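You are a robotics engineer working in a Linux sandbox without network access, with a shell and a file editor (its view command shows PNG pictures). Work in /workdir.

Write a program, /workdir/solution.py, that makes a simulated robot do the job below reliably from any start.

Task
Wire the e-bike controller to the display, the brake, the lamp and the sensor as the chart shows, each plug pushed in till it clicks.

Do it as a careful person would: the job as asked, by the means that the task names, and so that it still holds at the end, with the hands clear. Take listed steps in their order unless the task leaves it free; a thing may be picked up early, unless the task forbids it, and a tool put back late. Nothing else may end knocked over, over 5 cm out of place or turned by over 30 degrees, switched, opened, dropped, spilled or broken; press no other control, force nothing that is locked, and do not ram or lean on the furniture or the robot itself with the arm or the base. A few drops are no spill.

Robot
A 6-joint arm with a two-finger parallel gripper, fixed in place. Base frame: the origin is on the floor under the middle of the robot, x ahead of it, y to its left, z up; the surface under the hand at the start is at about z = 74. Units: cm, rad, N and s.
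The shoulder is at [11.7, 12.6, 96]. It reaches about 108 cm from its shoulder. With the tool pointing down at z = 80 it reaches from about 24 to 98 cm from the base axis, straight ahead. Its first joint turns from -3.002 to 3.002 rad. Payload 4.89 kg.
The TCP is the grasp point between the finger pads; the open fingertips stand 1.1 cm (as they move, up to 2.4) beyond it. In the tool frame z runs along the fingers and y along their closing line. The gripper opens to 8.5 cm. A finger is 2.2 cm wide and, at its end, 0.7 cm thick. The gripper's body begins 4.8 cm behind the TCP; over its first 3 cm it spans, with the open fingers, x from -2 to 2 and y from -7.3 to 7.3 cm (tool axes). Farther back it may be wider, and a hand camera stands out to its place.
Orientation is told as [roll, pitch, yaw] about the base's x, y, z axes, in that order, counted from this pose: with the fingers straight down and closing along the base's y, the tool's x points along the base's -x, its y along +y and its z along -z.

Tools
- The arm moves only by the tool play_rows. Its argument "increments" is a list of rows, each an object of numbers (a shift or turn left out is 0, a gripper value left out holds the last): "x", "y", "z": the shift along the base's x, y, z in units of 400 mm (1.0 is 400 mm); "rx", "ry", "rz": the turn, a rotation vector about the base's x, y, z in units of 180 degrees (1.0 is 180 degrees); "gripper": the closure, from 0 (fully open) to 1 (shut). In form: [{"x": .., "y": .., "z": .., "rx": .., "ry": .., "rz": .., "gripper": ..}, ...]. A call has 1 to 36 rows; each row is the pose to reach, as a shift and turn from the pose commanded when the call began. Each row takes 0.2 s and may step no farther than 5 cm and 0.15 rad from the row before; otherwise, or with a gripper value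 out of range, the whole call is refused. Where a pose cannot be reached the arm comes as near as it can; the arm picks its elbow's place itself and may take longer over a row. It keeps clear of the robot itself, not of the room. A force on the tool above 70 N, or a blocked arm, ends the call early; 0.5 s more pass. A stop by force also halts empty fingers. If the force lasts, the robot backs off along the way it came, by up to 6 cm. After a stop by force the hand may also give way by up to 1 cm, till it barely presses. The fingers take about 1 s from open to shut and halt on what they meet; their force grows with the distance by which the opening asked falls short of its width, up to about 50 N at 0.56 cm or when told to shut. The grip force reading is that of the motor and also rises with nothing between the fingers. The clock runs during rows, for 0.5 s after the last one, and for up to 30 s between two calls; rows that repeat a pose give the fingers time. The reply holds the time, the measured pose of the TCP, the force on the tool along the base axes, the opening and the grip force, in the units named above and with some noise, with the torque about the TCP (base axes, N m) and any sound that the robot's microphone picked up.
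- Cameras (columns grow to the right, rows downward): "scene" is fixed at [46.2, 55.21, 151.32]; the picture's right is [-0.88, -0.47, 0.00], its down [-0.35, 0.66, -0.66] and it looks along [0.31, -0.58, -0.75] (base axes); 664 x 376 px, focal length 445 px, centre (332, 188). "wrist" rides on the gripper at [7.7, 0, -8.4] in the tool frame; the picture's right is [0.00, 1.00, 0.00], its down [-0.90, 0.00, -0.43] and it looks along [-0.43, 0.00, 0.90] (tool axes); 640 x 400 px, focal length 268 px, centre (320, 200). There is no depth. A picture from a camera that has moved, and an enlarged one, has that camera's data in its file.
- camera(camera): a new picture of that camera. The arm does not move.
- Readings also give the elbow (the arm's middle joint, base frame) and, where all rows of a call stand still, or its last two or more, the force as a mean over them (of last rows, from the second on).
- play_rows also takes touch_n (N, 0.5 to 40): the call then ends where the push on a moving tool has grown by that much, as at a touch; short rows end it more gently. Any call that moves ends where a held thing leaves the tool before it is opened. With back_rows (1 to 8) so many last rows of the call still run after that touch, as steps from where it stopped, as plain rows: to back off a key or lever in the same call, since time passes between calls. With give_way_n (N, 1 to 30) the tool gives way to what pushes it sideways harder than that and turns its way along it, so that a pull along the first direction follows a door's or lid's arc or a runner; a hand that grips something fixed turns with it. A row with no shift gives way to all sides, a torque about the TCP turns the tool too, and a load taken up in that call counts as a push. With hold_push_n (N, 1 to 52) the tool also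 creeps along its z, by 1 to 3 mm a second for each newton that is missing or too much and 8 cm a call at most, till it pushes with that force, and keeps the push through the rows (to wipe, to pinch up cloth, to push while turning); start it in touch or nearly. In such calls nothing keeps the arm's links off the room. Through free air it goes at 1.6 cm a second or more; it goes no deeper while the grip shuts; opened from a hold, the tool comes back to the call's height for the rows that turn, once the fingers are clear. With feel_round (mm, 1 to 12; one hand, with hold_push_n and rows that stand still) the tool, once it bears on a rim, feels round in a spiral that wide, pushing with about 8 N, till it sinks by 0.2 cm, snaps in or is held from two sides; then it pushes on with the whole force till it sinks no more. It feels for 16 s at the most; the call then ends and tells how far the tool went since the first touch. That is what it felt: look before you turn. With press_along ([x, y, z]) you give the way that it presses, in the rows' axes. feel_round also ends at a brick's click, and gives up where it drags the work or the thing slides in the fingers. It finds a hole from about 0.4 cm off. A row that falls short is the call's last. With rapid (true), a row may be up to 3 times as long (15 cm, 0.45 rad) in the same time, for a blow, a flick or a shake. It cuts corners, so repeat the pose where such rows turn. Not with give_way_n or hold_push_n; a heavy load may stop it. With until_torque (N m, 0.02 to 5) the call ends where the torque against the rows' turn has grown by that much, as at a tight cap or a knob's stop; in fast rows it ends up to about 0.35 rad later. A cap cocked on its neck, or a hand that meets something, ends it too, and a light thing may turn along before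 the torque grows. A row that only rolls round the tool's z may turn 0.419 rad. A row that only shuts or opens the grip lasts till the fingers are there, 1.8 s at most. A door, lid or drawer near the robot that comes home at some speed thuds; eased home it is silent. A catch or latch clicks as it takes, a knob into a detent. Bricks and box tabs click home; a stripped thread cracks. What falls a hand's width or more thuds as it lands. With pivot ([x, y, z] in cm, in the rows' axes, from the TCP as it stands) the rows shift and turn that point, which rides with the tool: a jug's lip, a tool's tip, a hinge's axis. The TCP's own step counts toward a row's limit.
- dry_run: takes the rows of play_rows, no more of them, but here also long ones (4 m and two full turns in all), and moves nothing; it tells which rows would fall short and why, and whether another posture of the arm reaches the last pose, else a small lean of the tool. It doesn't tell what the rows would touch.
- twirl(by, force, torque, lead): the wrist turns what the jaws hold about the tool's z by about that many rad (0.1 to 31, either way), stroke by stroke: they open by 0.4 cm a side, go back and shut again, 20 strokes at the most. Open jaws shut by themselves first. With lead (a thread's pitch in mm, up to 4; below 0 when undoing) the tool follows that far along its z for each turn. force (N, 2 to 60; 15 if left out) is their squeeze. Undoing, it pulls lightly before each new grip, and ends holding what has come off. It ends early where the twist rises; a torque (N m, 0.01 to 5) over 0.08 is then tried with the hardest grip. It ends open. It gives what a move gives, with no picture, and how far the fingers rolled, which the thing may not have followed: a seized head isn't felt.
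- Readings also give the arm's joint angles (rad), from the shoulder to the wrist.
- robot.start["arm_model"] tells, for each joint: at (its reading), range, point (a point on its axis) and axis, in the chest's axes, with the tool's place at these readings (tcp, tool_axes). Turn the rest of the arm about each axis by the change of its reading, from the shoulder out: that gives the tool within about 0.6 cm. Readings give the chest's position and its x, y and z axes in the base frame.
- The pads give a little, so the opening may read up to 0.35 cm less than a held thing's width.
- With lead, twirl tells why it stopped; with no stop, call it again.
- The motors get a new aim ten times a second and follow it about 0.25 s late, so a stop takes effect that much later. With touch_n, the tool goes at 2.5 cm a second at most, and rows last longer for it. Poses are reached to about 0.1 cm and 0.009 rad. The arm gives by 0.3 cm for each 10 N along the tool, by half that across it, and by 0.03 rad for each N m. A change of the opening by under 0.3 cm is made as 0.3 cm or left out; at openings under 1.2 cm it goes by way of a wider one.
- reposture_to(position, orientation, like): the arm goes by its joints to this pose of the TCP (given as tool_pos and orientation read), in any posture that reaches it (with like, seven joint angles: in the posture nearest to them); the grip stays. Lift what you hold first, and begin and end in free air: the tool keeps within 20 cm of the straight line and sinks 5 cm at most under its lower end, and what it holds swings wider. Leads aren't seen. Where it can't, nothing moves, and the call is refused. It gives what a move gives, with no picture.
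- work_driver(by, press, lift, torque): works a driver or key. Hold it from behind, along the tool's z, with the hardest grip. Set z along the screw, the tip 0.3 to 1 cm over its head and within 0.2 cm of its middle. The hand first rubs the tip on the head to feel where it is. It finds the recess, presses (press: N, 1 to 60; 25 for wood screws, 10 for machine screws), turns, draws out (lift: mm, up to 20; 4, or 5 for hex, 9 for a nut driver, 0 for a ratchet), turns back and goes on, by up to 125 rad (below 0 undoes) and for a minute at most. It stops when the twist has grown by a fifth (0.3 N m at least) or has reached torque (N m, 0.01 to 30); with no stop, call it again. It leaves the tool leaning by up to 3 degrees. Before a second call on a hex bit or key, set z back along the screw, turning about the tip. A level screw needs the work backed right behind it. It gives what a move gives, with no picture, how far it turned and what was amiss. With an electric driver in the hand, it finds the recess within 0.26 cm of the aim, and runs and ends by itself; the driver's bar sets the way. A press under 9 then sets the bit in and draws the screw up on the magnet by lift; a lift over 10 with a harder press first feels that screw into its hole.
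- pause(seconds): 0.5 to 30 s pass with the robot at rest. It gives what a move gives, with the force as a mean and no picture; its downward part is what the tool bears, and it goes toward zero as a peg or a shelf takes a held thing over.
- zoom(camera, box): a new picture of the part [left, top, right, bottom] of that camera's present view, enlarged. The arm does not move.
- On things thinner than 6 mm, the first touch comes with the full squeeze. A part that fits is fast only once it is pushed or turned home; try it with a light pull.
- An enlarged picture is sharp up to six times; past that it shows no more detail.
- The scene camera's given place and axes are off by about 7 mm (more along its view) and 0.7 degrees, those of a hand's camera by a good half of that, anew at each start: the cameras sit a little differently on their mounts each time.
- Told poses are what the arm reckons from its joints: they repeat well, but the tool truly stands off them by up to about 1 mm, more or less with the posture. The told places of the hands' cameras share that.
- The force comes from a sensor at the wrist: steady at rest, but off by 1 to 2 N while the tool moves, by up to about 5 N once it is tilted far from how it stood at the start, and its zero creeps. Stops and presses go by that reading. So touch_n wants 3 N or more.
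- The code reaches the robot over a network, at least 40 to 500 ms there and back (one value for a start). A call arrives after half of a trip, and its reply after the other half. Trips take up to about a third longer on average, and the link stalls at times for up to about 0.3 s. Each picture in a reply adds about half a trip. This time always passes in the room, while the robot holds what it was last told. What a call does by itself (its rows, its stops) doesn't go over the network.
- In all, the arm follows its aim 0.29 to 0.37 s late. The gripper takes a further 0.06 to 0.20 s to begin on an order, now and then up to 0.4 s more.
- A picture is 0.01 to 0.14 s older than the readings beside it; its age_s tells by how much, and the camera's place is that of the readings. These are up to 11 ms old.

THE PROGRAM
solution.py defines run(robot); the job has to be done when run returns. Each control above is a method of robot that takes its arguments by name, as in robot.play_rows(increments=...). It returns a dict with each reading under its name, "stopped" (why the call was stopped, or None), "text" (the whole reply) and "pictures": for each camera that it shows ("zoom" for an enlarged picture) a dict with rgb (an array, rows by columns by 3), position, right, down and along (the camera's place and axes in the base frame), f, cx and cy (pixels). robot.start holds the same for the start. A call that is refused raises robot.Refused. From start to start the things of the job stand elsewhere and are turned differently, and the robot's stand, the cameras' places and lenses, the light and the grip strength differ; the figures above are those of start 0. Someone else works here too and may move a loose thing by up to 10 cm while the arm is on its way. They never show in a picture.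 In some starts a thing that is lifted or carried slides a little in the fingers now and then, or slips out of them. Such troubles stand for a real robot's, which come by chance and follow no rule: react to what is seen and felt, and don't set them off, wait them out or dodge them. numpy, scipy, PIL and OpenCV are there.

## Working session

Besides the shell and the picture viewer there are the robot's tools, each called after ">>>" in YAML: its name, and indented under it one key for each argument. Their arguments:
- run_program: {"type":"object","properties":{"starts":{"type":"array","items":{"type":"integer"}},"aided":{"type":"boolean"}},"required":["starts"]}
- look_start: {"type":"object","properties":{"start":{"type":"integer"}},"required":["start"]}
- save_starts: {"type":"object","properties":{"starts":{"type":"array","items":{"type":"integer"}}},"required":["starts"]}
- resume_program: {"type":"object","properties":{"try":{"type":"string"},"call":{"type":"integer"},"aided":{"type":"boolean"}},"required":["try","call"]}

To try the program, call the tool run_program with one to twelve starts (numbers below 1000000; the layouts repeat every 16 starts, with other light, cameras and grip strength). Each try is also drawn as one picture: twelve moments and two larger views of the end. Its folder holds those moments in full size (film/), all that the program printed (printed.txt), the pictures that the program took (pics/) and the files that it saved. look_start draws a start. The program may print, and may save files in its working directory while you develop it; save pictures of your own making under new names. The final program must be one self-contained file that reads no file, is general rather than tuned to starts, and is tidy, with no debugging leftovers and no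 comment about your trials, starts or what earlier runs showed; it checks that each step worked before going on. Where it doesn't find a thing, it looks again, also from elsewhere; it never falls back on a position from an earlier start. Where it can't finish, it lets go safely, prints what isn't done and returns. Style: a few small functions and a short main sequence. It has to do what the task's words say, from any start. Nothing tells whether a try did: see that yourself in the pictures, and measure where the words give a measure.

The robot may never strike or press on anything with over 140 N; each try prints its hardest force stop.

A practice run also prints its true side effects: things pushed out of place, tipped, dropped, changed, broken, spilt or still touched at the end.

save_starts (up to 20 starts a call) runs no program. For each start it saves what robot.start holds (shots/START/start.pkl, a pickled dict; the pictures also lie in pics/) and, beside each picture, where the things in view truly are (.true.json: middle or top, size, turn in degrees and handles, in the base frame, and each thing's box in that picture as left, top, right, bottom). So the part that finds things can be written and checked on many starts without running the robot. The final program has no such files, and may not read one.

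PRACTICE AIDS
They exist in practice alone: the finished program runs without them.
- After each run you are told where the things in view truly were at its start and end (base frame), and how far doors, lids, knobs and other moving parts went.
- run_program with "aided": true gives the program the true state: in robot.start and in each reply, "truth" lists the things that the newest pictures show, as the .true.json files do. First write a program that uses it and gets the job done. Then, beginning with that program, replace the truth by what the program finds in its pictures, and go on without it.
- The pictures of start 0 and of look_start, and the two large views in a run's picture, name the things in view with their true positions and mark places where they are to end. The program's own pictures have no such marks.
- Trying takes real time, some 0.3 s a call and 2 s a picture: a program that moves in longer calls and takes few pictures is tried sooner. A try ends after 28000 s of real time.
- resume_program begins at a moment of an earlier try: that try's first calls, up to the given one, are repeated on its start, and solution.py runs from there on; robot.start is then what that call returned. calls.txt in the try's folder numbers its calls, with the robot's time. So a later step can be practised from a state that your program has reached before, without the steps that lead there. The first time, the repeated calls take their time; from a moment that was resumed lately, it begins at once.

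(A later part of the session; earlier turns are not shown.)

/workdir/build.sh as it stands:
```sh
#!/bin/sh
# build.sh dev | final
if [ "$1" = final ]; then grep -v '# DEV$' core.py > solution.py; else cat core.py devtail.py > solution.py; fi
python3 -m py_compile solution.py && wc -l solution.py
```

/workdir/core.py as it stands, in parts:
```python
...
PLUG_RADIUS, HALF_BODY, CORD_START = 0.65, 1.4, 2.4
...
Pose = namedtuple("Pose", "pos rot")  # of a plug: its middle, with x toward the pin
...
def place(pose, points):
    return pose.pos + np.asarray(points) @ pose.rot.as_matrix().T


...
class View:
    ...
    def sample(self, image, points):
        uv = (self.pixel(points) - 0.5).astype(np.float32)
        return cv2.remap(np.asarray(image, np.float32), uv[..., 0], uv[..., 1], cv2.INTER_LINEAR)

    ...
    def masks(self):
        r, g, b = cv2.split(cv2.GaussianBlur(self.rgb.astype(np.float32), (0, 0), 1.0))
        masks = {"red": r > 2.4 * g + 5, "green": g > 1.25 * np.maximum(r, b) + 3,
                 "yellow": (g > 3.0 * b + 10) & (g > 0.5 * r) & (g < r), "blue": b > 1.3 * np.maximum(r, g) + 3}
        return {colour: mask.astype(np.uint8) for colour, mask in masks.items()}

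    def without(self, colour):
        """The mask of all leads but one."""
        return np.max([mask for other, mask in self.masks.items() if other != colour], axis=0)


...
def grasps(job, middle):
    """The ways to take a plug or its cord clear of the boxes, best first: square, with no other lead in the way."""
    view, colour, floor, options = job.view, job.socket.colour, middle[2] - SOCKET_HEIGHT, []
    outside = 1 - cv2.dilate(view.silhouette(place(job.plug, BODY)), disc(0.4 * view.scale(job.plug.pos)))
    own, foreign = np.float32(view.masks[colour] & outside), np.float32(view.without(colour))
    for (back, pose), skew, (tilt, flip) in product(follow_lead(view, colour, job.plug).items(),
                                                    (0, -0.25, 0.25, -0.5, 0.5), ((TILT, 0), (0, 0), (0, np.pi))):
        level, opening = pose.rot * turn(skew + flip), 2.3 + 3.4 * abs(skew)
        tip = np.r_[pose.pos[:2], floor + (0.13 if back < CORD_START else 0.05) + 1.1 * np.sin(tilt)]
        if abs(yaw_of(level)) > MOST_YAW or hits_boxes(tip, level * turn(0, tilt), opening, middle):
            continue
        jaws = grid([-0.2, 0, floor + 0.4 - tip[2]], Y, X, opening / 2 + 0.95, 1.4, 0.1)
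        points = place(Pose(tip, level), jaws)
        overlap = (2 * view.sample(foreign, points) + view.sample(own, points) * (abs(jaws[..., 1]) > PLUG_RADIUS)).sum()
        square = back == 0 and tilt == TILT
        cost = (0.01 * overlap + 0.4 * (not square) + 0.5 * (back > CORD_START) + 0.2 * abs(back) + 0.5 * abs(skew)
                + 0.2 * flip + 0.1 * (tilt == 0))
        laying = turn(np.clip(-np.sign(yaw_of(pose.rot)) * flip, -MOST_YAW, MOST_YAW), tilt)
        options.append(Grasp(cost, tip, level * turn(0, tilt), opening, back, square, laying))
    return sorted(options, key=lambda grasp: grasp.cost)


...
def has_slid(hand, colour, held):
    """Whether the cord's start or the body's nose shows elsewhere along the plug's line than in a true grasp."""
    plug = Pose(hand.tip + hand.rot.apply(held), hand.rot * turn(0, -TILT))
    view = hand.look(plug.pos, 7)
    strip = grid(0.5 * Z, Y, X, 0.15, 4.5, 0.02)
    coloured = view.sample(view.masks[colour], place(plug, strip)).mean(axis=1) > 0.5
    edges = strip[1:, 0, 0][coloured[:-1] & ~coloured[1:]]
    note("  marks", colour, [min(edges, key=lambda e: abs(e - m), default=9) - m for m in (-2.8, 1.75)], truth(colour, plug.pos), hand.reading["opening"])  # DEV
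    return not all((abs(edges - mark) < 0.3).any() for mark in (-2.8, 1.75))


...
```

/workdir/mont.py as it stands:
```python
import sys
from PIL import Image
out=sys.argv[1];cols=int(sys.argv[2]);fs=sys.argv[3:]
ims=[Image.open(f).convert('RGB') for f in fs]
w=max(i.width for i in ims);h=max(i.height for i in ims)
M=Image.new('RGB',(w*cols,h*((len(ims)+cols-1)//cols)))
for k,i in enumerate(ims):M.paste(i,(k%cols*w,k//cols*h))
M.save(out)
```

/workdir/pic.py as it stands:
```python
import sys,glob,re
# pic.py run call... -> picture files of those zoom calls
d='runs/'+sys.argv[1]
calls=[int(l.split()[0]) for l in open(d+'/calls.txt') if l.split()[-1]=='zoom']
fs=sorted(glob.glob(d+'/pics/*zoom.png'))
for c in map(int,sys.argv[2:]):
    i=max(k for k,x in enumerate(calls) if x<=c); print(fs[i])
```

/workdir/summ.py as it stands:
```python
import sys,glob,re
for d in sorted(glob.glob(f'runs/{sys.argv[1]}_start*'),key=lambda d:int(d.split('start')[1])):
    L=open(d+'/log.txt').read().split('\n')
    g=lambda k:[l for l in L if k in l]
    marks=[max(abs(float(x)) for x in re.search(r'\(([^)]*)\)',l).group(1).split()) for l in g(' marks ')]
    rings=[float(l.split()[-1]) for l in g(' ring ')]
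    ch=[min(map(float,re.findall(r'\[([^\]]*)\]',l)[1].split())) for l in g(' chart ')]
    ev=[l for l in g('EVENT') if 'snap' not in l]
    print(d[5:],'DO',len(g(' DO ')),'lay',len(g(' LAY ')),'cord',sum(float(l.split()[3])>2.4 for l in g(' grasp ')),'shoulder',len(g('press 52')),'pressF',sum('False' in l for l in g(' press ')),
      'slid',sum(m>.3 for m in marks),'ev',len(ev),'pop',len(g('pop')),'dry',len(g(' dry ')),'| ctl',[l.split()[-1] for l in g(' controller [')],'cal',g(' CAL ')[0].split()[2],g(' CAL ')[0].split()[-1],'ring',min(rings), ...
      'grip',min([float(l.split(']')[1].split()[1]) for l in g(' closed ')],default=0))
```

View /tmp/m.png

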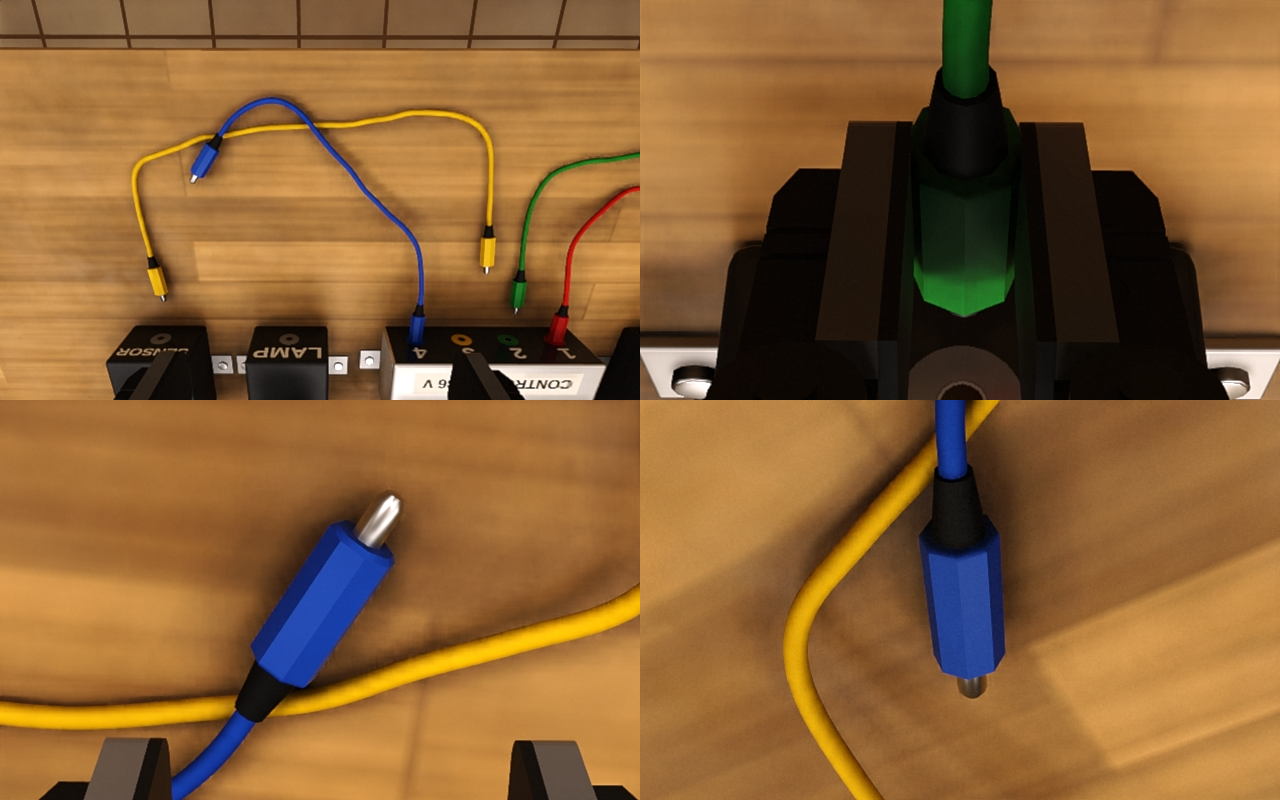

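```bash
cd /workdir && python3 - <<'EOF'
s=open('/workdir/core.py').read()
def rep(a,b):
    global s
    assert s.count(a)==1,(s.count(a),a)
    s=s.replace(a,b)
rep('''    own, foreign = np.float32(view.masks[colour] & outside), np.float32(view.without(colour))
''','''    foreign, clutter = np.float32(view.without(colour)), np.float32(view.without(colour) | view.masks[colour] & outside)
''')
rep('''        points = place(Pose(tip, level), jaws)
        overlap = (2 * view.sample(foreign, points) + view.sample(own, points) * (abs(jaws[..., 1]) > PLUG_RADIUS)).sum()
''','''        points, between = place(Pose(tip, level), jaws), abs(jaws[..., 1]) < PLUG_RADIUS
        overlap = np.where(between, 3 * view.sample(foreign, points), view.sample(clutter, points)).sum()
''')
rep("(abs(edges - mark) < 0.3)","(abs(edges - mark) < 0.4)")
open('/workdir/core.py','w').write(s)
EOF
./build.sh dev
```

```text
676 solution.py
```

>>> run_program:
  starts: [28,20,44,35,37,38,41,42,43,45]
  aided: true

```text
start 28: the program ran to its end; ended at 1787 s after 802 calls; force stops 0; side effects: none; picture: runs/024_start28/film.png
truly, at the start (base frame, cm): green lead middle [73.3, 1.3, 74.3]; green plug middle [86.6, -11.4, 74.6], turned -75.0 degrees; green plug middle [78.8, 18.9, 74.6], turned -75.0 degrees; red lead middle [78.3, 10.9, 74.3]; red plug middle [80.8, -1.1, 74.6], turned -112.0 degrees; red plug middle [88.4, 17.8, 74.6], turned -112.0 degrees; blue lead middle [80.0, -29.3, 74.3]; blue plug middle [91.0, -24.8, 74.6], turned -126.0 degrees; blue plug middle [80.3, -41.5, 74.7], turned -123.0 degrees; yellow lead middle [79.7, -35.8, 74.4]; yellow plug middle [88.1, -19.6, 74.6], turned -86.0 degrees; yellow plug middle [90.7, -50.7, 74.6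], turned -87.0 degrees
truly, at the end (base frame, cm): green lead middle [79.7, 3.8, 75.0]; green plug middle [90.0, -10.7, 76.7], turned -90.0 degrees; green plug middle [90.0, 18.5, 76.7], turned -90.0 degrees; red lead middle [81.7, -0.2, 75.5]; red plug middle [90.0, -6.3, 76.8], turned -90.0 degrees; red plug middle [90.0, 6.0, 76.8], turned -90.0 degrees; blue lead middle [81.4, -23.8, 75.4]; blue plug middle [84.4, -22.0, 75.2], turned 158.0 degrees; blue plug middle [90.0, -32.0, 76.7], turned -90.0 degrees; yellow lead middle [81.3, -29.2, 74.8]; yellow plug middle [89.3, -14.9, 76.2], turned -94.0 degrees; yellow plug middle [90.0, -44.5, 76.8], turned -90.0 degrees
Stopped: a plug would not go in. Not plugged in: yellow lead at its controller, blue lead at its controller

start 20: the program ran to its end; ended at 461 s after 249 calls; force stops 0; side effects: none; picture: runs/024_start20/film.png
truly, at the start (base frame, cm): green lead middle [71.2, 14.9, 74.3]; green plug middle [82.4, 0.3, 74.6], turned -85.0 degrees; green plug middle [79.5, 31.4, 74.6], turned -85.0 degrees; red lead middle [74.4, 20.3, 74.3]; red plug middle [77.5, 8.4, 74.6], turned -109.0 degrees; red plug middle [84.2, 27.6, 74.6], turned -109.0 degrees; blue lead middle [69.1, -15.9, 74.5]; blue plug middle [80.4, -9.7, 74.6], turned -112.0 degrees; blue plug middle [69.8, -28.1, 74.7], turned -120.0 degrees; yellow lead middle [69.8, -20.1, 74.3]; yellow plug middle [78.1, -3.5, 74.6], turned -82.0 degrees; yellow plug middle [81.2, -34.7, 74.6], turned -84.0 degrees
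truly, at the end (base frame, cm): green lead middle [74.7, 13.8, 75.1]; green plug middle [85.0, -0.8, 76.8], turned -90.0 degrees; green plug middle [85.0, 28.5, 76.8], turned -90.0 degrees; red lead middle [76.7, 9.7, 75.6]; red plug middle [85.0, 3.7, 76.8], turned -90.0 degrees; red plug middle [85.0, 16.0, 76.8], turned -90.0 degrees; blue lead middle [76.7, -15.9, 75.7]; blue plug middle [85.0, -9.8, 76.8], turned -90.0 degrees; blue plug middle [85.0, -22.0, 76.8], turned -89.0 degrees; yellow lead middle [74.7, -19.8, 75.1]; yellow plug middle [85.0, -5.3, 76.8], turned -90.0 degrees; yellow plug middle [85.0, -34.5, 76.8], turned -90.0 degrees; wiring chart middle [111.3, -6.2, 87.3], turned -86.0 degrees
All eight plugs have clicked and stand in their sockets.

start 44: the program ran to its end; ended at 658 s after 349 calls; force stops 0; side effects: none; picture: runs/024_start44/film.png
truly, at the start (base frame, cm): green lead middle [73.3, 1.3, 74.3]; green plug middle [86.6, -11.4, 74.6], turned -75.0 degrees; green plug middle [78.8, 18.9, 74.6], turned -75.0 degrees; red lead middle [78.3, 10.9, 74.3]; red plug middle [80.8, -1.1, 74.6], turned -112.0 degrees; red plug middle [88.4, 17.8, 74.6], turned -112.0 degrees; blue lead middle [80.0, -29.4, 74.3]; blue plug middle [91.0, -24.8, 74.6], turned -126.0 degrees; blue plug middle [80.3, -41.6, 74.7], turned -123.0 degrees; yellow lead middle [79.7, -35.8, 74.4]; yellow plug middle [88.0, -19.6, 74.6], turned -86.0 degrees; yellow plug middle [90.7, -50.8, 74.6], turned -87.0 degrees
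truly, at the end (base frame, cm): green lead middle [79.8, 3.7, 75.1]; green plug middle [90.0, -10.8, 76.8], turned -90.0 degrees; green plug middle [90.0, 18.5, 76.8], turned -90.0 degrees; red lead middle [81.7, -0.2, 75.5]; red plug middle [90.0, -6.3, 76.8], turned -90.0 degrees; red plug middle [90.0, 6.0, 76.8], turned -90.0 degrees; blue lead middle [82.5, -24.9, 75.4]; blue plug middle [90.0, -19.7, 76.8], turned -93.0 degrees; blue plug middle [90.0, -32.1, 76.8], turned -88.0 degrees; yellow lead middle [81.1, -29.5, 75.1]; yellow plug middle [90.0, -15.3, 76.8], turned -90.0 degrees; yellow plug middle [90.0, -44.5, 76.8], turned -90.0 degrees
All eight plugs have clicked and stand in their sockets.

start 35: the program ran to its end; ended at 530 s after 292 calls; force stops 0; side effects: none; picture: runs/024_start35/film.png
truly, at the start (base frame, cm): green lead middle [70.5, 20.8, 74.3]; green plug middle [81.9, 6.3, 74.6], turned -84.0 degrees; green plug middle [78.5, 37.4, 74.6], turned -84.0 degrees; red lead middle [78.1, 20.2, 74.3]; red plug middle [84.3, 9.7, 74.6], turned -94.0 degrees; red plug middle [85.6, 29.9, 74.6], turned -94.0 degrees; blue lead middle [75.3, -16.9, 74.5]; blue plug middle [82.8, -6.8, 74.6], turned -90.0 degrees; blue plug middle [81.6, -27.0, 74.7], turned -90.0 degrees; yellow lead middle [75.4, -17.0, 74.3]; yellow plug middle [80.8, 0.7, 74.6], turned -75.0 degrees; yellow plug middle [89.0, -29.5, 74.6], turned -75.0 degrees
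truly, at the end (base frame, cm): green lead middle [80.0, 18.3, 75.0]; green plug middle [90.0, 4.3, 76.8], turned -90.0 degrees; green plug middle [90.0, 33.5, 76.8], turned -90.0 degrees; red lead middle [81.7, 14.9, 75.4]; red plug middle [90.0, 8.7, 76.8], turned -90.0 degrees; red plug middle [90.0, 21.0, 76.8], turned -91.0 degrees; blue lead middle [81.7, -10.9, 75.5]; blue plug middle [90.0, -4.7, 76.8], turned -90.0 degrees; blue plug middle [90.0, -17.0, 76.8], turned -90.0 degrees; yellow lead middle [79.7, -14.8, 75.1]; yellow plug middle [90.0, -0.2, 76.8], turned -90.0 degrees; yellow plug middle [90.0, -29.5, 76.8], turned -90.0 degrees
All eight plugs have clicked and stand in their sockets.

start 37: the program ran to its end; ended at 478 s after 275 calls; force stops 0; side effects: none; picture: runs/024_start37/film.png
truly, at the start (base frame, cm): green lead middle [64.8, 16.6, 72.1]; green plug middle [73.2, 0.7, 74.6], turned -95.0 degrees; green plug middle [74.9, 31.4, 74.7], turned -92.0 degrees; red lead middle [76.8, 22.0, 74.3]; red plug middle [80.8, 10.4, 74.6], turned -105.0 degrees; red plug middle [85.9, 30.1, 74.6], turned -105.0 degrees; blue lead middle [81.5, -6.8, 74.3]; blue plug middle [88.4, 3.3, 74.6], turned -90.0 degrees; blue plug middle [88.2, -17.0, 74.6], turned -90.0 degrees; yellow lead middle [70.7, -15.7, 74.3]; yellow plug middle [82.8, -1.8, 74.7], turned -99.0 degrees; yellow plug middle [77.9, -32.7, 74.6], turned -99.0 degrees
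truly, at the end (base frame, cm): green lead middle [79.7, 18.6, 75.2]; green plug middle [90.0, 4.2, 76.8], turned -90.0 degrees; green plug middle [90.0, 33.5, 76.8], turned -90.0 degrees; red lead middle [81.7, 14.8, 75.4]; red plug middle [90.0, 8.7, 76.8], turned -90.0 degrees; red plug middle [90.0, 21.0, 76.8], turned -90.0 degrees; blue lead middle [81.7, -10.8, 75.4]; blue plug middle [90.0, -4.7, 76.8], turned -91.0 degrees; blue plug middle [90.0, -17.0, 76.8], turned -89.0 degrees; yellow lead middle [79.7, -14.8, 75.1]; yellow plug middle [90.0, -0.3, 76.8], turned -90.0 degrees; yellow plug middle [90.0, -29.5, 76.8], turned -90.0 degrees
All eight plugs have clicked and stand in their sockets.

start 38: the program ran to its end; ended at 454 s after 249 calls; force stops 0; side effects: none; picture: runs/024_start38/film.png
truly, at the start (base frame, cm): green lead middle [58.6, 8.8, 74.1]; green plug middle [63.6, -9.0, 74.6], turned -106.0 degrees; green plug middle [72.5, 21.0, 74.6], turned -107.0 degrees; red lead middle [66.3, 1.3, 74.3]; red plug middle [76.7, -5.2, 74.6], turned -66.0 degrees; red plug middle [68.4, 13.4, 74.6], turned -66.0 degrees; blue lead middle [60.7, -22.7, 74.3]; blue plug middle [68.4, -13.2, 74.6], turned -95.0 degrees; blue plug middle [66.6, -33.4, 74.7], turned -95.0 degrees; yellow lead middle [66.1, -31.3, 74.3]; yellow plug middle [78.7, -17.8, 74.6], turned -101.0 degrees; yellow plug middle [72.7, -48.5, 74.6], turned -101.0 degrees
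truly, at the end (base frame, cm): green lead middle [69.7, 3.8, 75.1]; green plug middle [80.0, -10.7, 76.8], turned -90.0 degrees; green plug middle [80.0, 18.5, 76.8], turned -90.0 degrees; red lead middle [71.7, -0.2, 75.6]; red plug middle [80.0, -6.3, 76.8], turned -90.0 degrees; red plug middle [80.0, 6.0, 76.8], turned -90.0 degrees; blue lead middle [71.7, -25.9, 75.5]; blue plug middle [80.0, -19.7, 76.8], turned -90.0 degrees; blue plug middle [80.0, -32.0, 76.8], turned -89.0 degrees; yellow lead middle [69.7, -29.8, 75.1]; yellow plug middle [80.0, -15.2, 76.8], turned -90.0 degrees; yellow plug middle [80.0, -44.5, 76.8], turned -90.0 degrees
All eight plugs have clicked and stand in their sockets.

start 41: the program ran to its end; ended at 466 s after 246 calls; force stops 0; side effects: none; picture: runs/024_start41/film.png
truly, at the start (base frame, cm): green lead middle [60.1, 14.7, 74.3]; green plug middle [70.3, -0.7, 74.6], turned -88.0 degrees; green plug middle [69.5, 30.6, 74.6], turned -89.0 degrees; red lead middle [64.1, 13.4, 74.3]; red plug middle [72.2, 4.3, 74.6], turned -82.0 degrees; red plug middle [69.4, 24.4, 74.6], turned -82.0 degrees; blue lead middle [64.4, -25.4, 74.3]; blue plug middle [67.2, -13.5, 74.6], turned -69.0 degrees; blue plug middle [74.3, -32.5, 74.6], turned -69.0 degrees; yellow lead middle [60.5, -22.2, 74.3]; yellow plug middle [72.2, -7.9, 74.6], turned -97.0 degrees; yellow plug middle [68.3, -38.9, 74.6], turned -97.0 degrees
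truly, at the end (base frame, cm): green lead middle [69.7, 13.8, 75.1]; green plug middle [80.0, -0.7, 76.8], turned -90.0 degrees; green plug middle [80.0, 28.5, 76.8], turned -90.0 degrees; red lead middle [71.7, 9.8, 75.5]; red plug middle [80.0, 3.7, 76.8], turned -90.0 degrees; red plug middle [80.0, 16.0, 76.8], turned -90.0 degrees; blue lead middle [71.7, -15.9, 75.5]; blue plug middle [80.0, -9.7, 76.8], turned -90.0 degrees; blue plug middle [80.0, -22.0, 76.8], turned -89.0 degrees; yellow lead middle [70.1, -20.0, 75.1]; yellow plug middle [80.0, -5.2, 76.8], turned -90.0 degrees; yellow plug middle [80.0, -34.5, 76.8], turned -90.0 degrees
All eight plugs have clicked and stand in their sockets.

start 42: the program ran to its end; ended at 452 s after 268 calls; force stops 0; side effects: none; picture: runs/024_start42/film.png
truly, at the start (base frame, cm): green lead middle [58.4, 24.5, 74.3]; green plug middle [63.8, 6.8, 74.7], turned -105.0 degrees; green plug middle [71.9, 37.1, 74.6], turned -105.0 degrees; red lead middle [62.4, 11.5, 74.3]; red plug middle [73.8, 5.5, 74.6], turned -58.0 degrees; red plug middle [63.0, 22.7, 74.6], turned -58.0 degrees; blue lead middle [57.4, -6.5, 74.4]; blue plug middle [64.5, 3.3, 74.6], turned -92.0 degrees; blue plug middle [64.0, -16.9, 74.6], turned -92.0 degrees; yellow lead middle [57.2, -17.6, 74.3]; yellow plug middle [70.9, -5.1, 74.6], turned -101.0 degrees; yellow plug middle [63.8, -34.8, 74.6], turned -105.0 degrees; wiring chart middle [98.4, -4.9, 87.3], turned -92.0 degrees
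truly, at the end (base frame, cm): green lead middle [64.7, 18.8, 75.1]; green plug middle [75.0, 4.3, 76.8], turned -90.0 degrees; green plug middle [75.0, 33.5, 76.8], turned -91.0 degrees; red lead middle [67.0, 16.5, 75.5]; red plug middle [75.0, 8.7, 76.8], turned -90.0 degrees; red plug middle [75.0, 21.0, 76.8], turned -90.0 degrees; blue lead middle [66.7, -10.8, 75.6]; blue plug middle [75.0, -4.7, 76.9], turned -91.0 degrees; blue plug middle [75.0, -17.0, 76.8], turned -89.0 degrees; yellow lead middle [64.7, -14.8, 75.1]; yellow plug middle [75.0, -0.2, 76.8], turned -90.0 degrees; yellow plug middle [75.0, -29.5, 76.8], turned -90.0 degrees; wiring chart middle [98.4, -4.9, 87.3], turned -92.0 degrees
All eight plugs have clicked and stand in their sockets.

start 43: the program ran to its end; ended at 498 s after 269 calls; force stops 0; side effects: none; picture: runs/024_start43/film.png
truly, at the start (base frame, cm): green lead middle [69.0, 0.9, 74.2]; green plug middle [82.4, -11.7, 74.6], turned -75.0 degrees; green plug middle [74.4, 18.5, 74.6], turned -75.0 degrees; red lead middle [79.5, 9.1, 74.3]; red plug middle [86.3, -1.0, 74.6], turned -90.0 degrees; red plug middle [86.2, 19.3, 74.6], turned -90.0 degrees; blue lead middle [79.3, -28.9, 74.3]; blue plug middle [89.5, -22.2, 74.6], turned -113.0 degrees; blue plug middle [81.6, -40.9, 74.6], turned -113.0 degrees; yellow lead middle [75.1, -34.6, 74.3]; yellow plug middle [83.2, -18.0, 74.6], turned -84.0 degrees; yellow plug middle [86.3, -49.2, 74.6], turned -84.0 degrees
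truly, at the end (base frame, cm): green lead middle [79.7, 3.8, 75.1]; green plug middle [90.0, -10.8, 76.8], turned -90.0 degrees; green plug middle [90.0, 18.5, 76.8], turned -90.0 degrees; red lead middle [81.7, -0.3, 75.5]; red plug middle [90.0, -6.3, 76.8], turned -89.0 degrees; red plug middle [90.0, 6.0, 76.8], turned -90.0 degrees; blue lead middle [81.7, -26.0, 75.5]; blue plug middle [90.0, -19.7, 76.8], turned -90.0 degrees; blue plug middle [90.0, -32.0, 76.8], turned -89.0 degrees; yellow lead middle [80.2, -30.0, 75.1]; yellow plug middle [90.0, -15.2, 76.8], turned -90.0 degrees; yellow plug middle [90.0, -44.5, 76.8], turned -90.0 degrees
All eight plugs have clicked and stand in their sockets.

start 45: the program ran to its end; ended at 431 s after 253 calls; force stops 0; side effects: none; picture: runs/024_start45/film.png
truly, at the start (base frame, cm): green lead middle [59.6, 13.4, 74.2]; green plug middle [65.2, -4.5, 74.7], turned -107.0 degrees; green plug middle [73.0, 25.9, 74.6], turned -106.0 degrees; red lead middle [62.9, 1.2, 74.3]; red plug middle [71.9, -7.1, 74.6], turned -76.0 degrees; red plug middle [67.2, 12.7, 74.6], turned -76.0 degrees; blue lead middle [70.0, -28.8, 74.3]; blue plug middle [75.9, -18.1, 74.6], turned -85.0 degrees; blue plug middle [77.7, -38.3, 74.6], turned -85.0 degrees; yellow lead middle [65.9, -27.3, 74.3]; yellow plug middle [75.9, -11.8, 74.6], turned -91.0 degrees; yellow plug middle [75.5, -43.1, 74.6], turned -91.0 degrees
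truly, at the end (base frame, cm): green lead middle [69.7, 8.8, 75.2]; green plug middle [80.0, -5.8, 76.9], turned -90.0 degrees; green plug middle [80.0, 23.5, 76.8], turned -90.0 degrees; red lead middle [71.7, 4.5, 75.4]; red plug middle [80.0, -1.3, 76.8], turned -90.0 degrees; red plug middle [80.0, 11.0, 76.8], turned -90.0 degrees; blue lead middle [71.7, -20.8, 75.5]; blue plug middle [80.0, -14.7, 76.8], turned -91.0 degrees; blue plug middle [80.0, -27.0, 76.8], turned -89.0 degrees; yellow lead middle [69.7, -24.8, 75.1]; yellow plug middle [80.0, -10.3, 76.8], turned -90.0 degrees; yellow plug middle [80.0, -39.5, 76.8], turned -90.0 degrees; wiring chart middle [107.9, 0.6, 87.3], turned -93.0 degrees
All eight plugs have clicked and stand in their sockets.
```

```bash
cd /workdir && python3 summ.py 024; grep -v 'spot\|eased\|filled' runs/024_start28/log.txt | cut -c1-190 | sed -n '7,175p'
```

```text
024_start20 DO 8 lay 0 cord 0 shoulder 0 pressF 0 slid 0 ev 1 pop 0 dry 0 | ctl ['0.82'] cal 28 3.02 ring 0.88 4 chart [0.96] grip 57.6
024_start28 DO 60 lay 2 cord 45 shoulder 8 pressF 8 slid 0 ev 45 pop 1 dry 0 | ctl ['0.79'] cal 24 1.71 ring 0.88 4 chart [0.93] grip 0.0
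024_start35 DO 11 lay 3 cord 2 shoulder 0 pressF 0 slid 0 ev 0 pop 0 dry 0 | ctl ['0.84'] cal 28 1.54 ring 0.91 4 chart [0.93] grip 44.3
024_start37 DO 9 lay 1 cord 0 shoulder 1 pressF 1 slid 0 ev 0 pop 0 dry 0 | ctl ['0.80'] cal 28 1.80 ring 0.86 4 chart [0.84] grip 40.2
024_start38 DO 8 lay 0 cord 0 shoulder 0 pressF 0 slid 0 ev 0 pop 0 dry 0 | ctl ['0.78'] cal 28 1.30 ring 0.93 4 chart [0.91] grip 53.8
024_start41 DO 8 lay 0 cord 0 shoulder 0 pressF 0 slid 0 ev 0 pop 0 dry 0 | ctl ['0.80'] cal 28 0.83 ring 0.93 4 chart [0.88] grip 45.1
024_start42 DO 9 lay 1 cord 0 shoulder 0 pressF 0 slid 0 ev 0 pop 0 dry 0 | ctl ['0.83'] cal 28 2.01 ring 0.93 4 chart [0.16] grip 48.1
024_start43 DO 9 lay 1 cord 0 shoulder 1 pressF 2 slid 0 ev 0 pop 0 dry 0 | ctl ['0.73'] cal 21 6.01 ring 0.92 4 chart [0.27] grip 41.3
024_start44 DO 13 lay 5 cord 2 shoulder 2 pressF 2 slid 3 ev 0 pop 0 dry 0 | ctl ['0.81'] cal 17 1.22 ring 0.88 4 chart [0.0, 0.9] grip 39.6
024_start45 DO 8 lay 0 cord 0 shoulder 0 pressF 0 slid 1 ev 0 pop 0 dry 0 | ctl ['0.85'] cal 28 1.15 ring 0.91 4 chart [0.0, 0.0, 0.95] grip 50.7
 26 chart [1.00 0.00 3.00 2.00] [0.95 0.95 0.93 0.97]
 30 JOBS ((red c 2.27 False) (red d 3.26 False) (green c 3.97 False) (green d 8.24 True) (yellow d 4.96 False) (yellow c 3.98 False) (blue d 3.30 False) (blue c 5.71 True))
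 30 DO red controller 1 [-10.45 5.05 -2.15] 40.00
 34   refine [80.76 -1.01 74.65] -22.04 0.02 (TRUE [-0.22 0.04 -0.05] -22 90)
 35   grasp 0.00 0 [80.76 -1.01 74.61] [0.00 -0.45 0.00] 2.30
 38   closed [0.01 -0.01 -0.00] 1.29 44.80 (-0.40 0.00 0.70)
 42   marks red (0.02 0.01) (TRUE [0.12 -0.03 -0.01] -1 90) 1.29
 48     EVENT snap  (88.83 -6.20 78.92) (-8.90 -0.20 -0.30)
 49   press 22.35 True [-0.51 -0.03 -0.03] 15.70 [0.54 -0.02 0.14] (TRUE [90.00 -6.20 76.80] 0 90)
 57 JOBS ((red d 1.98 False) (green c 3.97 False) (green d 4.97 False) (yellow d 4.96 False) (yellow c 3.98 False) (blue d 3.31 False) (blue c 5.70 True))
 57 DO red device 1 [-4.30 9.64 -2.15] 91.30
 61   refine [86.92 15.41 74.65] 11.41 0.02 (TRUE [-0.27 -0.26 0.05] 11 90)
 62   grasp 0.00 0 [86.92 15.41 74.61] [0.00 -0.45 -0.00] 2.30
 65   closed [-0.03 0.01 -0.02] 1.29 44.70 (0.10 -0.40 0.80)
 69   marks red (-0.02 0.01) (TRUE [-0.01 -0.03 -0.03] 0 91) 1.29
 76     EVENT snap  (88.85 6.01 78.89) (-15.60 -0.50 -1.90)
 77   press 22.00 True [-0.45 -0.01 -0.05] 22.70 [0.71 -0.07 0.25] (TRUE [90.00 6.00 76.80] 0 90)
 85 JOBS ((green c 3.97 False) (green d 4.97 False) (yellow d 4.96 False) (yellow c 3.98 False) (blue d 3.27 False) (blue c 5.71 True))
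 85 DO blue device 1 [-10.75 -9.75 -2.15] 144.30
 89   refine [80.31 -41.50 74.65] -31.90 0.04 (TRUE [-0.42 0.19 0.05] -33 88)
 90   grasp 0.14 0 [80.31 -41.50 74.61] [0.00 -0.45 -0.00] 2.30
 93   closed [0.02 -0.04 -0.02] 1.29 44.80 (0.20 0.10 1.30)
 97   marks blue (0.14 -0.03) (TRUE [0.02 -0.10 0.05] 0 88) 1.29
104     EVENT snap  (88.97 -31.97 78.87) (-15.90 0.60 -0.50)
105   press 22.30 True [-0.49 0.01 -0.05] 22.00 [0.73 0.06 0.23] (TRUE [90.00 -32.00 76.90] 0 88)
113 JOBS ((yellow d 5.12 False) (yellow c 5.18 False) (blue c 8.82 True) (green c 3.97 False) (green d 4.97 False))
113 DO green controller 1 [-4.60 -0.50 -2.15] 198.50
117   refine [86.61 -11.36 74.65] 14.53 0.03 (TRUE [-0.27 -0.21 -0.05] 15 90)
118   grasp 0.00 0 [86.61 -11.36 74.61] [0.00 -0.45 -0.00] 2.30
121   closed [0.00 -0.02 -0.03] 1.29 44.90 (-0.20 -0.90 1.30)
125   marks green (0.02 0.03) (TRUE [0.01 -0.02 -0.01] 0 90) 1.29
132     EVENT snap  (88.88 -10.74 78.87) (-16.00 -3.90 -1.30)
133   press 22.45 True [-0.45 -0.01 -0.06] 23.40 [0.71 0.13 0.19] (TRUE [90.00 -10.70 76.80] 0 90)
141 JOBS ((green d 3.67 False) (yellow d 5.12 False) (yellow c 5.02 False) (blue c 8.68 True))
141 DO green device 1 [-12.55 0.42 -2.15] 246.00
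145   refine [78.64 18.98 74.65] 8.45 0.03 (TRUE [-0.12 0.04 0.05] 9 90)
146   grasp 0.00 0 [78.64 18.98 74.61] [0.00 -0.45 -0.00] 2.30
149   closed [0.02 0.05 0.02] 1.29 45.00 (0.10 -0.20 1.10)
153   marks green (0.14 0.21) (TRUE [0.12 -0.04 0.07] 0 90) 1.29
159   press 22.40 False [-1.09 0.01 -0.05] 23.00 [0.70 0.02 0.09] (TRUE [89.50 18.50 76.80] 0 90)
170     EVENT snap  (86.71 18.55 78.13) (-28.00 -1.90 -0.50)
171   press 52 True [-0.52 0.03 -0.06] 36.90 [1.24 -0.05 0.46] (TRUE [90.00 18.50 76.70] -1 93)
177 JOBS ((yellow d 5.08 False) (yellow c 5.27 False) (blue c 8.85 True))
177 DO yellow device 1 [-0.55 -6.08 -2.15] 310.20
181   refine [90.64 -50.43 74.65] -11.59 0.03 (TRUE [-0.22 0.04 0.05] -11 90)
182   grasp 0.60 1.00 [89.66 -50.23 74.61] [0.00 -0.45 0.00] 2.30
185   closed [-0.02 -0.02 0.03] 1.25 44.90 (-0.40 -0.80 0.80)
185   LAY 82.47 -44.46 0.00
193 JOBS ((yellow d 5.29 False) (yellow c 5.63 False) (blue c 7.74 True))
193 DO yellow device 2 [-8.50 -0.23 -2.15] 347.90
197   refine [82.61 -44.83 74.65] 9.20 0.02 (TRUE [-0.37 -0.21 -0.05] 10 90)
198   grasp 0.00 0 [82.61 -44.83 74.61] [-0.00 -0.45 -0.00] 2.30
201   closed [-0.00 0.02 0.02] 1.29 44.90 (0.30 -0.50 0.90)
205   marks yellow (-0.00 0.03) (TRUE [0.04 -0.01 0.02] 1 90) 1.29
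212     EVENT snap  (88.95 -44.47 78.91) (-13.30 0.30 -2.10)
213   press 22.30 True [-0.48 -0.01 -0.05] 20.60 [0.75 0.11 0.31] (TRUE [90.00 -44.50 76.80] 0 90)
219 JOBS ((yellow c 4.95 False) (blue c 6.93 True))
219 DO yellow controller 1 [-2.05 -2.65 -2.15] 392.60
223   refine [89.27 -17.94 74.65] -27.65 0.02 (TRUE [-0.12 -0.16 -0.05] -28 90)
224   grasp 1.32 0 [89.27 -17.94 74.61] [-0.00 -0.45 0.00] 2.30
227   closed [-0.10 -0.11 0.06] 1.29 44.80 (-0.40 -0.50 4.30)
231   marks yellow (-0.08 -0.09) (TRUE [0.02 -0.11 -0.08] 0 90) 1.29
238     EVENT snap  (88.84 -15.21 78.94) (-16.20 0.80 1.60)
239   press 22.40 True [-0.48 -0.02 -0.05] 23.20 [0.80 0.06 0.26] (TRUE [90.00 -15.20 76.80] 0 90)
245 JOBS ((blue c 3.23 False))
245 DO blue controller 1 [-0.40 -2.95 -2.15] 437.10
247   grasp 1.91 4.40 [88.88 -18.85 74.53] [0.00 -0.45 0.39] 3.15
249     EVENT None stopped in row 11: the force on the tool changed by as much as was asked; the commanded pose now lies on the r (88.11 -18.35 77.34) (0.20 -0.30 0.20)
249   closed [0.06 -0.13 0.67] 3.20 0.20 (0.20 -0.30 0.20)
254 JOBS ((blue c 3.53 False))
254 DO blue controller 2 [-0.40 -2.95 -2.15] 461.10
256   grasp 1.91 4.40 [88.88 -18.85 74.53] [0.00 -0.45 0.39] 3.15
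258     EVENT None stopped in row 11: the force on the tool changed by as much as was asked; the commanded pose now lies on the r (88.11 -18.40 77.12) (-0.40 -0.50 0.60)
259   closed [0.05 -0.18 0.46] 0.00 35.90 (-0.20 0.00 0.70)
264 JOBS ((blue c 3.83 False))
264 DO blue controller 3 [-0.40 -2.95 -2.15] 487.50
266   grasp 1.91 4.40 [88.88 -18.85 74.53] [0.00 -0.45 0.39] 3.15
268     EVENT None stopped in row 12: the force on the tool changed by as much as was asked; the commanded pose now lies on the r (88.06 -18.31 77.32) (0.00 -1.10 0.80)
269   closed [0.01 -0.10 0.66] 0.00 36.20 (-0.30 -0.10 0.70)
274 JOBS ((blue c 4.13 False))
274 DO blue controller 4 [-0.40 -2.95 -2.15] 513.60
276   grasp 1.91 4.40 [88.88 -18.85 74.53] [0.00 -0.45 0.39] 3.15
278     EVENT None stopped in row 11: the force on the tool changed by as much as was asked; the commanded pose now lies on the r (88.06 -18.33 77.22) (-0.30 -0.60 0.10)
279   closed [0.00 -0.11 0.55] 0.00 32.00 (-0.20 -0.10 0.60)
284 JOBS ((blue c 4.43 False))
284 DO blue controller 5 [-0.40 -2.95 -2.15] 539.70
286   grasp 1.90 4.40 [88.88 -18.85 74.53] [0.00 -0.45 0.39] 3.15
288     EVENT None stopped in row 12: the force on the tool changed by as much as was asked; the commanded pose now lies on the r (88.09 -18.43 76.94) (-0.30 -1.00 0.40)
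289   closed [0.04 -0.21 0.30] 0.00 36.60 (0.10 0.00 0.90)
294 JOBS ((blue c 4.88 False))
294 DO blue controller 6 [-0.70 -2.65 -2.15] 566.20
296   grasp 1.98 5.40 [88.20 -17.72 74.53] [0.00 -0.45 0.49] 2.30
298     EVENT None stopped in row 7: the force on the tool changed by as much as was asked; the commanded pose now lies on the ro (87.42 -17.14 78.97) (-0.20 -1.50 1.80)
298   closed [0.02 -0.08 2.30] 2.28 0.00 (-0.20 -1.50 1.80)
303 JOBS ((blue c 5.19 False))
303 DO blue controller 7 [-0.70 -2.65 -2.15] 588.50
305   grasp 1.99 5.40 [88.25 -17.69 74.53] [0.00 -0.45 0.42] 2.30
307     EVENT None stopped in row 7: the force on the tool changed by as much as was asked; the commanded pose now lies on the ro (87.56 -17.08 78.95) (-0.10 -1.00 1.40)
307   closed [0.07 -0.11 2.28] 2.28 0.00 (-0.10 -1.00 1.40)
312 JOBS ((blue c 5.44 False))
312 DO blue controller 8 [-0.55 -2.65 -2.15] 611.20
314   grasp 1.98 5.40 [88.34 -17.71 74.53] [0.00 -0.45 0.42] 2.30
316     EVENT None stopped in row 7: the force on the tool changed by as much as was asked; the commanded pose now lies on the ro (87.56 -17.09 78.94) (-0.20 -0.90 0.70)
316   closed [-0.02 -0.09 2.27] 2.31 0.00 (-0.20 -0.90 0.70)
321 JOBS ((blue c 5.75 False))
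321 DO blue controller 9 [-0.55 -2.65 -2.15] 633.70
323   grasp 1.99 5.40 [88.33 -17.69 74.53] [0.00 -0.45 0.42] 2.30
325     EVENT None stopped in row 7: the force on the tool changed by as much as was asked; the commanded pose now lies on the ro (87.56 -17.09 78.96) (-0.40 -0.70 1.60)
325   closed [-0.01 -0.11 2.29] 2.38 0.10 (-0.40 -0.70 1.60)
330 JOBS ((blue c 6.09 False))
330 DO blue controller 10 [-0.70 -2.65 -2.15] 656.10
332   grasp 1.99 5.40 [88.25 -17.69 74.53] [0.00 -0.45 0.42] 2.30
334     EVENT None stopped in row 8: the force on the tool changed by as much as was asked; the commanded pose now lies on the ro (87.54 -17.13 78.91) (-0.30 -1.50 0.30)
334   closed [0.04 -0.16 2.24] 2.28 0.10 (-0.30 -1.50 0.30)
339 JOBS ((blue c 6.38 False))
339 DO blue controller 11 [-0.70 -2.65 -2.15] 678.90
341   grasp 1.98 5.40 [88.20 -17.72 74.53] [0.00 -0.45 0.49] 2.30
343     EVENT None stopped in row 7: the force on the tool changed by as much as was asked; the commanded pose now lies on the ro (87.42 -17.11 78.99) (-0.30 -1.10 1.10)
343   closed [0.03 -0.05 2.32] 2.24 0.10 (-0.30 -1.10 1.10)
348 JOBS ((blue c 6.68 False))
348 DO blue controller 12 [-0.70 -2.65 -2.15] 701.10
350   grasp 1.98 5.40 [88.20 -17.72 74.53] [0.00 -0.45 0.49] 2.30
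352     EVENT None stopped in row 7: the force on the tool changed by as much as was asked; the commanded pose now lies on the ro (87.42 -17.09 79.03) (0.60 -0.50 1.70)
352   closed [0.03 -0.02 2.36] 2.38 0.00 (0.60 -0.50 1.70)
357 JOBS ((blue c 6.95 False))
357 DO blue controller 13 [-0.55 -2.65 -2.15] 723.40
359   grasp 1.99 5.40 [88.33 -17.69 74.53] [0.00 -0.45 0.42] 2.30
361     EVENT None stopped in row 7: the force on the tool changed by as much as was asked; the commanded pose now lies on the ro (87.57 -17.14 78.91) (0.30 -0.40 0.90)
361   closed [-0.01 -0.15 2.23] 2.31 0.10 (0.30 -0.40 0.90)
366 JOBS ((blue c 7.29 False))
366 DO blue controller 14 [-0.70 -2.65 -2.15] 746.00
368   grasp 1.99 5.40 [88.25 -17.69 74.53] [0.00 -0.45 0.42] 2.30
370     EVENT None stopped in row 7: the force on the tool changed by as much as was asked; the commanded pose now lies on the ro (87.53 -17.11 78.94) (-0.10 -1.50 0.90)
370   closed [0.03 -0.13 2.27] 2.31 0.00 (-0.10 -1.50 0.90)
375 JOBS ((blue c 7.59 False))
375 DO blue controller 15 [-0.70 -2.65 -2.15] 768.70
377   grasp 1.99 5.40 [88.25 -17.69 74.53] [0.00 -0.45 0.42] 2.30
379     EVENT None stopped in row 7: the force on the tool changed by as much as was asked; the commanded pose now lies on the ro (87.48 -17.09 78.94) (-0.50 -1.20 1.90)
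379   closed [-0.03 -0.12 2.27] 2.28 0.00 (-0.50 -1.20 1.90)
384 JOBS ((blue c 7.89 False))
384 DO blue controller 16 [-0.70 -2.65 -2.15] 791.40
386   grasp 1.99 5.40 [88.24 -17.67 74.53] [0.00 -0.45 0.42] 2.30
388     EVENT None stopped in row 7: the force on the tool changed by as much as was asked; the commanded pose now lies on the ro (87.54 -17.08 78.95) (0.10 -0.60 0.80)
388   closed [0.04 -0.13 2.28] 2.28 0.00 (0.10 -0.60 0.80)
393 JOBS ((blue c 8.18 False))
393 DO blue controller 17 [-0.70 -2.65 -2.15] 814.10
395   grasp 1.98 5.40 [88.20 -17.72 74.53] [0.00 -0.45 0.49] 2.30
397     EVENT None stopped in row 7: the force on the tool changed by as much as was asked; the commanded pose now lies on the ro (87.38 -17.12 78.99) (-0.60 0.00 1.10)
397   closed [-0.01 -0.06 2.32] 2.31 0.10 (-0.60 0.00 1.10)
402 JOBS ((blue c 8.48 False))
402 DO blue controller 18 [-0.70 -2.65 -2.15] 836.30
404   grasp 1.98 5.40 [88.20 -17.72 74.53] [0.00 -0.45 0.49] 2.30
406     EVENT None stopped in row 7: the force on the tool changed by as much as was asked; the commanded pose now lies on the ro (87.40 -17.14 78.98) (-0.50 -0.70 2.70)
406   closed [0.00 -0.08 2.31] 2.31 0.10 (-0.50 -0.70 2.70)
411 JOBS ((blue c 8.78 False))
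411 DO blue controller 19 [-0.70 -2.65 -2.15] 858.60
413   grasp 1.98 5.40 [88.20 -17.72 74.53] [0.00 -0.45 0.49] 2.30
415     EVENT None stopped in row 7: the force on the tool changed by as much as was asked; the commanded pose now lies on the ro (87.40 -17.17 78.93) (0.00 -0.40 2.00)
415   closed [-0.00 -0.11 2.26] 2.38 0.10 (0.00 -0.40 2.00)
420 JOBS ((blue c 9.08 False))
420 DO blue controller 20 [-0.70 -2.65 -2.15] 880.80
422   grasp 1.98 5.40 [88.20 -17.72 74.53] [0.00 -0.45 0.49] 2.30
424     EVENT None stopped in row 7: the force on the tool changed by as much as was asked; the commanded pose now lies on the ro (87.41 -17.11 78.96) (0.40 -1.50 1.60)
424   closed [0.01 -0.05 2.29] 2.28 0.00 (0.40 -1.50 1.60)
429 JOBS ((blue c 9.39 False))
429 DO blue controller 21 [-0.70 -2.65 -2.15] 902.90
431   grasp 1.99 5.40 [88.25 -17.69 74.53] [0.00 -0.45 0.42] 2.30
433     EVENT None stopped in row 8: the force on the tool changed by as much as was asked; the commanded pose now lies on the ro (87.51 -17.11 78.87) (-0.20 -2.20 1.30)
433   closed [0.01 -0.14 2.20] 2.24 0.10 (-0.20 -2.20 1.30)
```

```bash
cd /workdir && python3 mont.py /tmp/m.png 2 $(python3 pic.py 024_start28 28 111 245 294) $(python3 pic.py 024_start28 30 800) ; grep -v 'spot\|eased' runs/024_start28/log.txt | cut -c1-170 | awk '$1>640' | grep -v 'JOBS' | head -70
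```

```text
645   filled? yellow controller 1.00 True
645   filled? yellow device 1.00 True
645   filled? blue device 1.00 True
645 DO blue controller 45 [-0.70 -2.65 -2.15] 1451.90
647   grasp 1.99 5.40 [88.24 -17.67 74.53] [0.00 -0.45 0.42] 2.30
650     EVENT pop  (87.54 -16.92 76.70) (0.50 0.20 1.10)
650   closed [0.05 0.05 0.02] 0.33 44.90 (0.50 0.20 1.10)
650   LAY 84.47 -19.69 0.00
658   filled? yellow controller 1.00 False
658   filled? yellow device 1.00 False
658   filled? blue device 1.00 False
660   filled? red controller 1.00 False
660   filled? red device 1.00 False
660   filled? green controller 1.00 False
660   filled? green device 1.00 False
660 DO yellow controller 1 None 1494.60
669   press 52 False [0.05 -0.06 0.07] 1.00 [0.02 -0.01 -0.07] (TRUE [89.40 -15.10 75.90] 3 112)
675   filled? yellow controller 1.00 False
675   filled? yellow device 1.00 False
675   filled? blue device 1.00 False
677   filled? red controller 1.00 False
677   filled? red device 1.00 False
677   filled? green controller 1.00 False
677   filled? green device 1.00 False
677 DO yellow device 1 None 1531.30
690   press 52 False [-0.50 -0.01 -0.04] 52.10 [1.76 0.06 0.36] (TRUE [90.00 -44.50 76.80] 0 90)
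696   filled? yellow controller 1.00 False
696   filled? yellow device 1.00 True
696   filled? blue device 1.00 False
698   filled? red controller 1.00 False
698   filled? red device 1.00 False
698   filled? green controller 1.00 False
698   filled? green device 1.00 False
698 DO blue device 1 None 1575.40
711   press 52 False [-0.52 -0.05 -0.02] 57.60 [1.79 0.23 -0.10] (TRUE [90.00 -32.00 76.70] 0 93)
717   filled? yellow controller 1.00 False
717   filled? yellow device 1.00 True
717   filled? blue device 1.00 True
719   filled? red controller 1.00 False
719   filled? red device 1.00 False
719   filled? green controller 1.00 False
719   filled? green device 1.00 False
719 DO red controller 1 None 1619.30
732   press 52 False [-0.49 -0.02 -0.03] 56.30 [1.77 0.11 0.25] (TRUE [90.00 -6.20 76.80] 0 90)
738   filled? red controller 1.00 True
738   filled? red device 1.00 False
738   filled? green controller 1.00 False
738   filled? green device 1.00 False
740   filled? yellow controller 1.00 False
740   filled? yellow device 1.00 True
740   filled? blue device 1.00 True
740 DO red device 1 None 1657.00
753   press 52 False [-0.48 0.03 -0.02] 58.70 [1.78 -0.20 0.09] (TRUE [90.00 6.00 76.80] 0 90)
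759   filled? red controller 1.00 True
759   filled? red device 1.00 True
759   filled? green controller 1.00 False
759   filled? green device 1.00 False
761   filled? yellow controller 1.00 False
761   filled? yellow device 1.00 True
761   filled? blue device 1.00 True
761 DO green controller 1 None 1700.10
774   press 52 False [-0.53 -0.01 -0.07] 53.50 [1.77 0.14 0.21] (TRUE [90.00 -10.70 76.70] 0 92)
780   filled? red controller 1.00 True
780   filled? red device 1.00 True
780   filled? green controller 1.00 True
780   filled? green device 1.00 False
782   filled? yellow controller 1.00 False
782   filled? yellow device 1.00 True
782   filled? blue device 1.00 True
782 DO green device 1 None 1742.20
```

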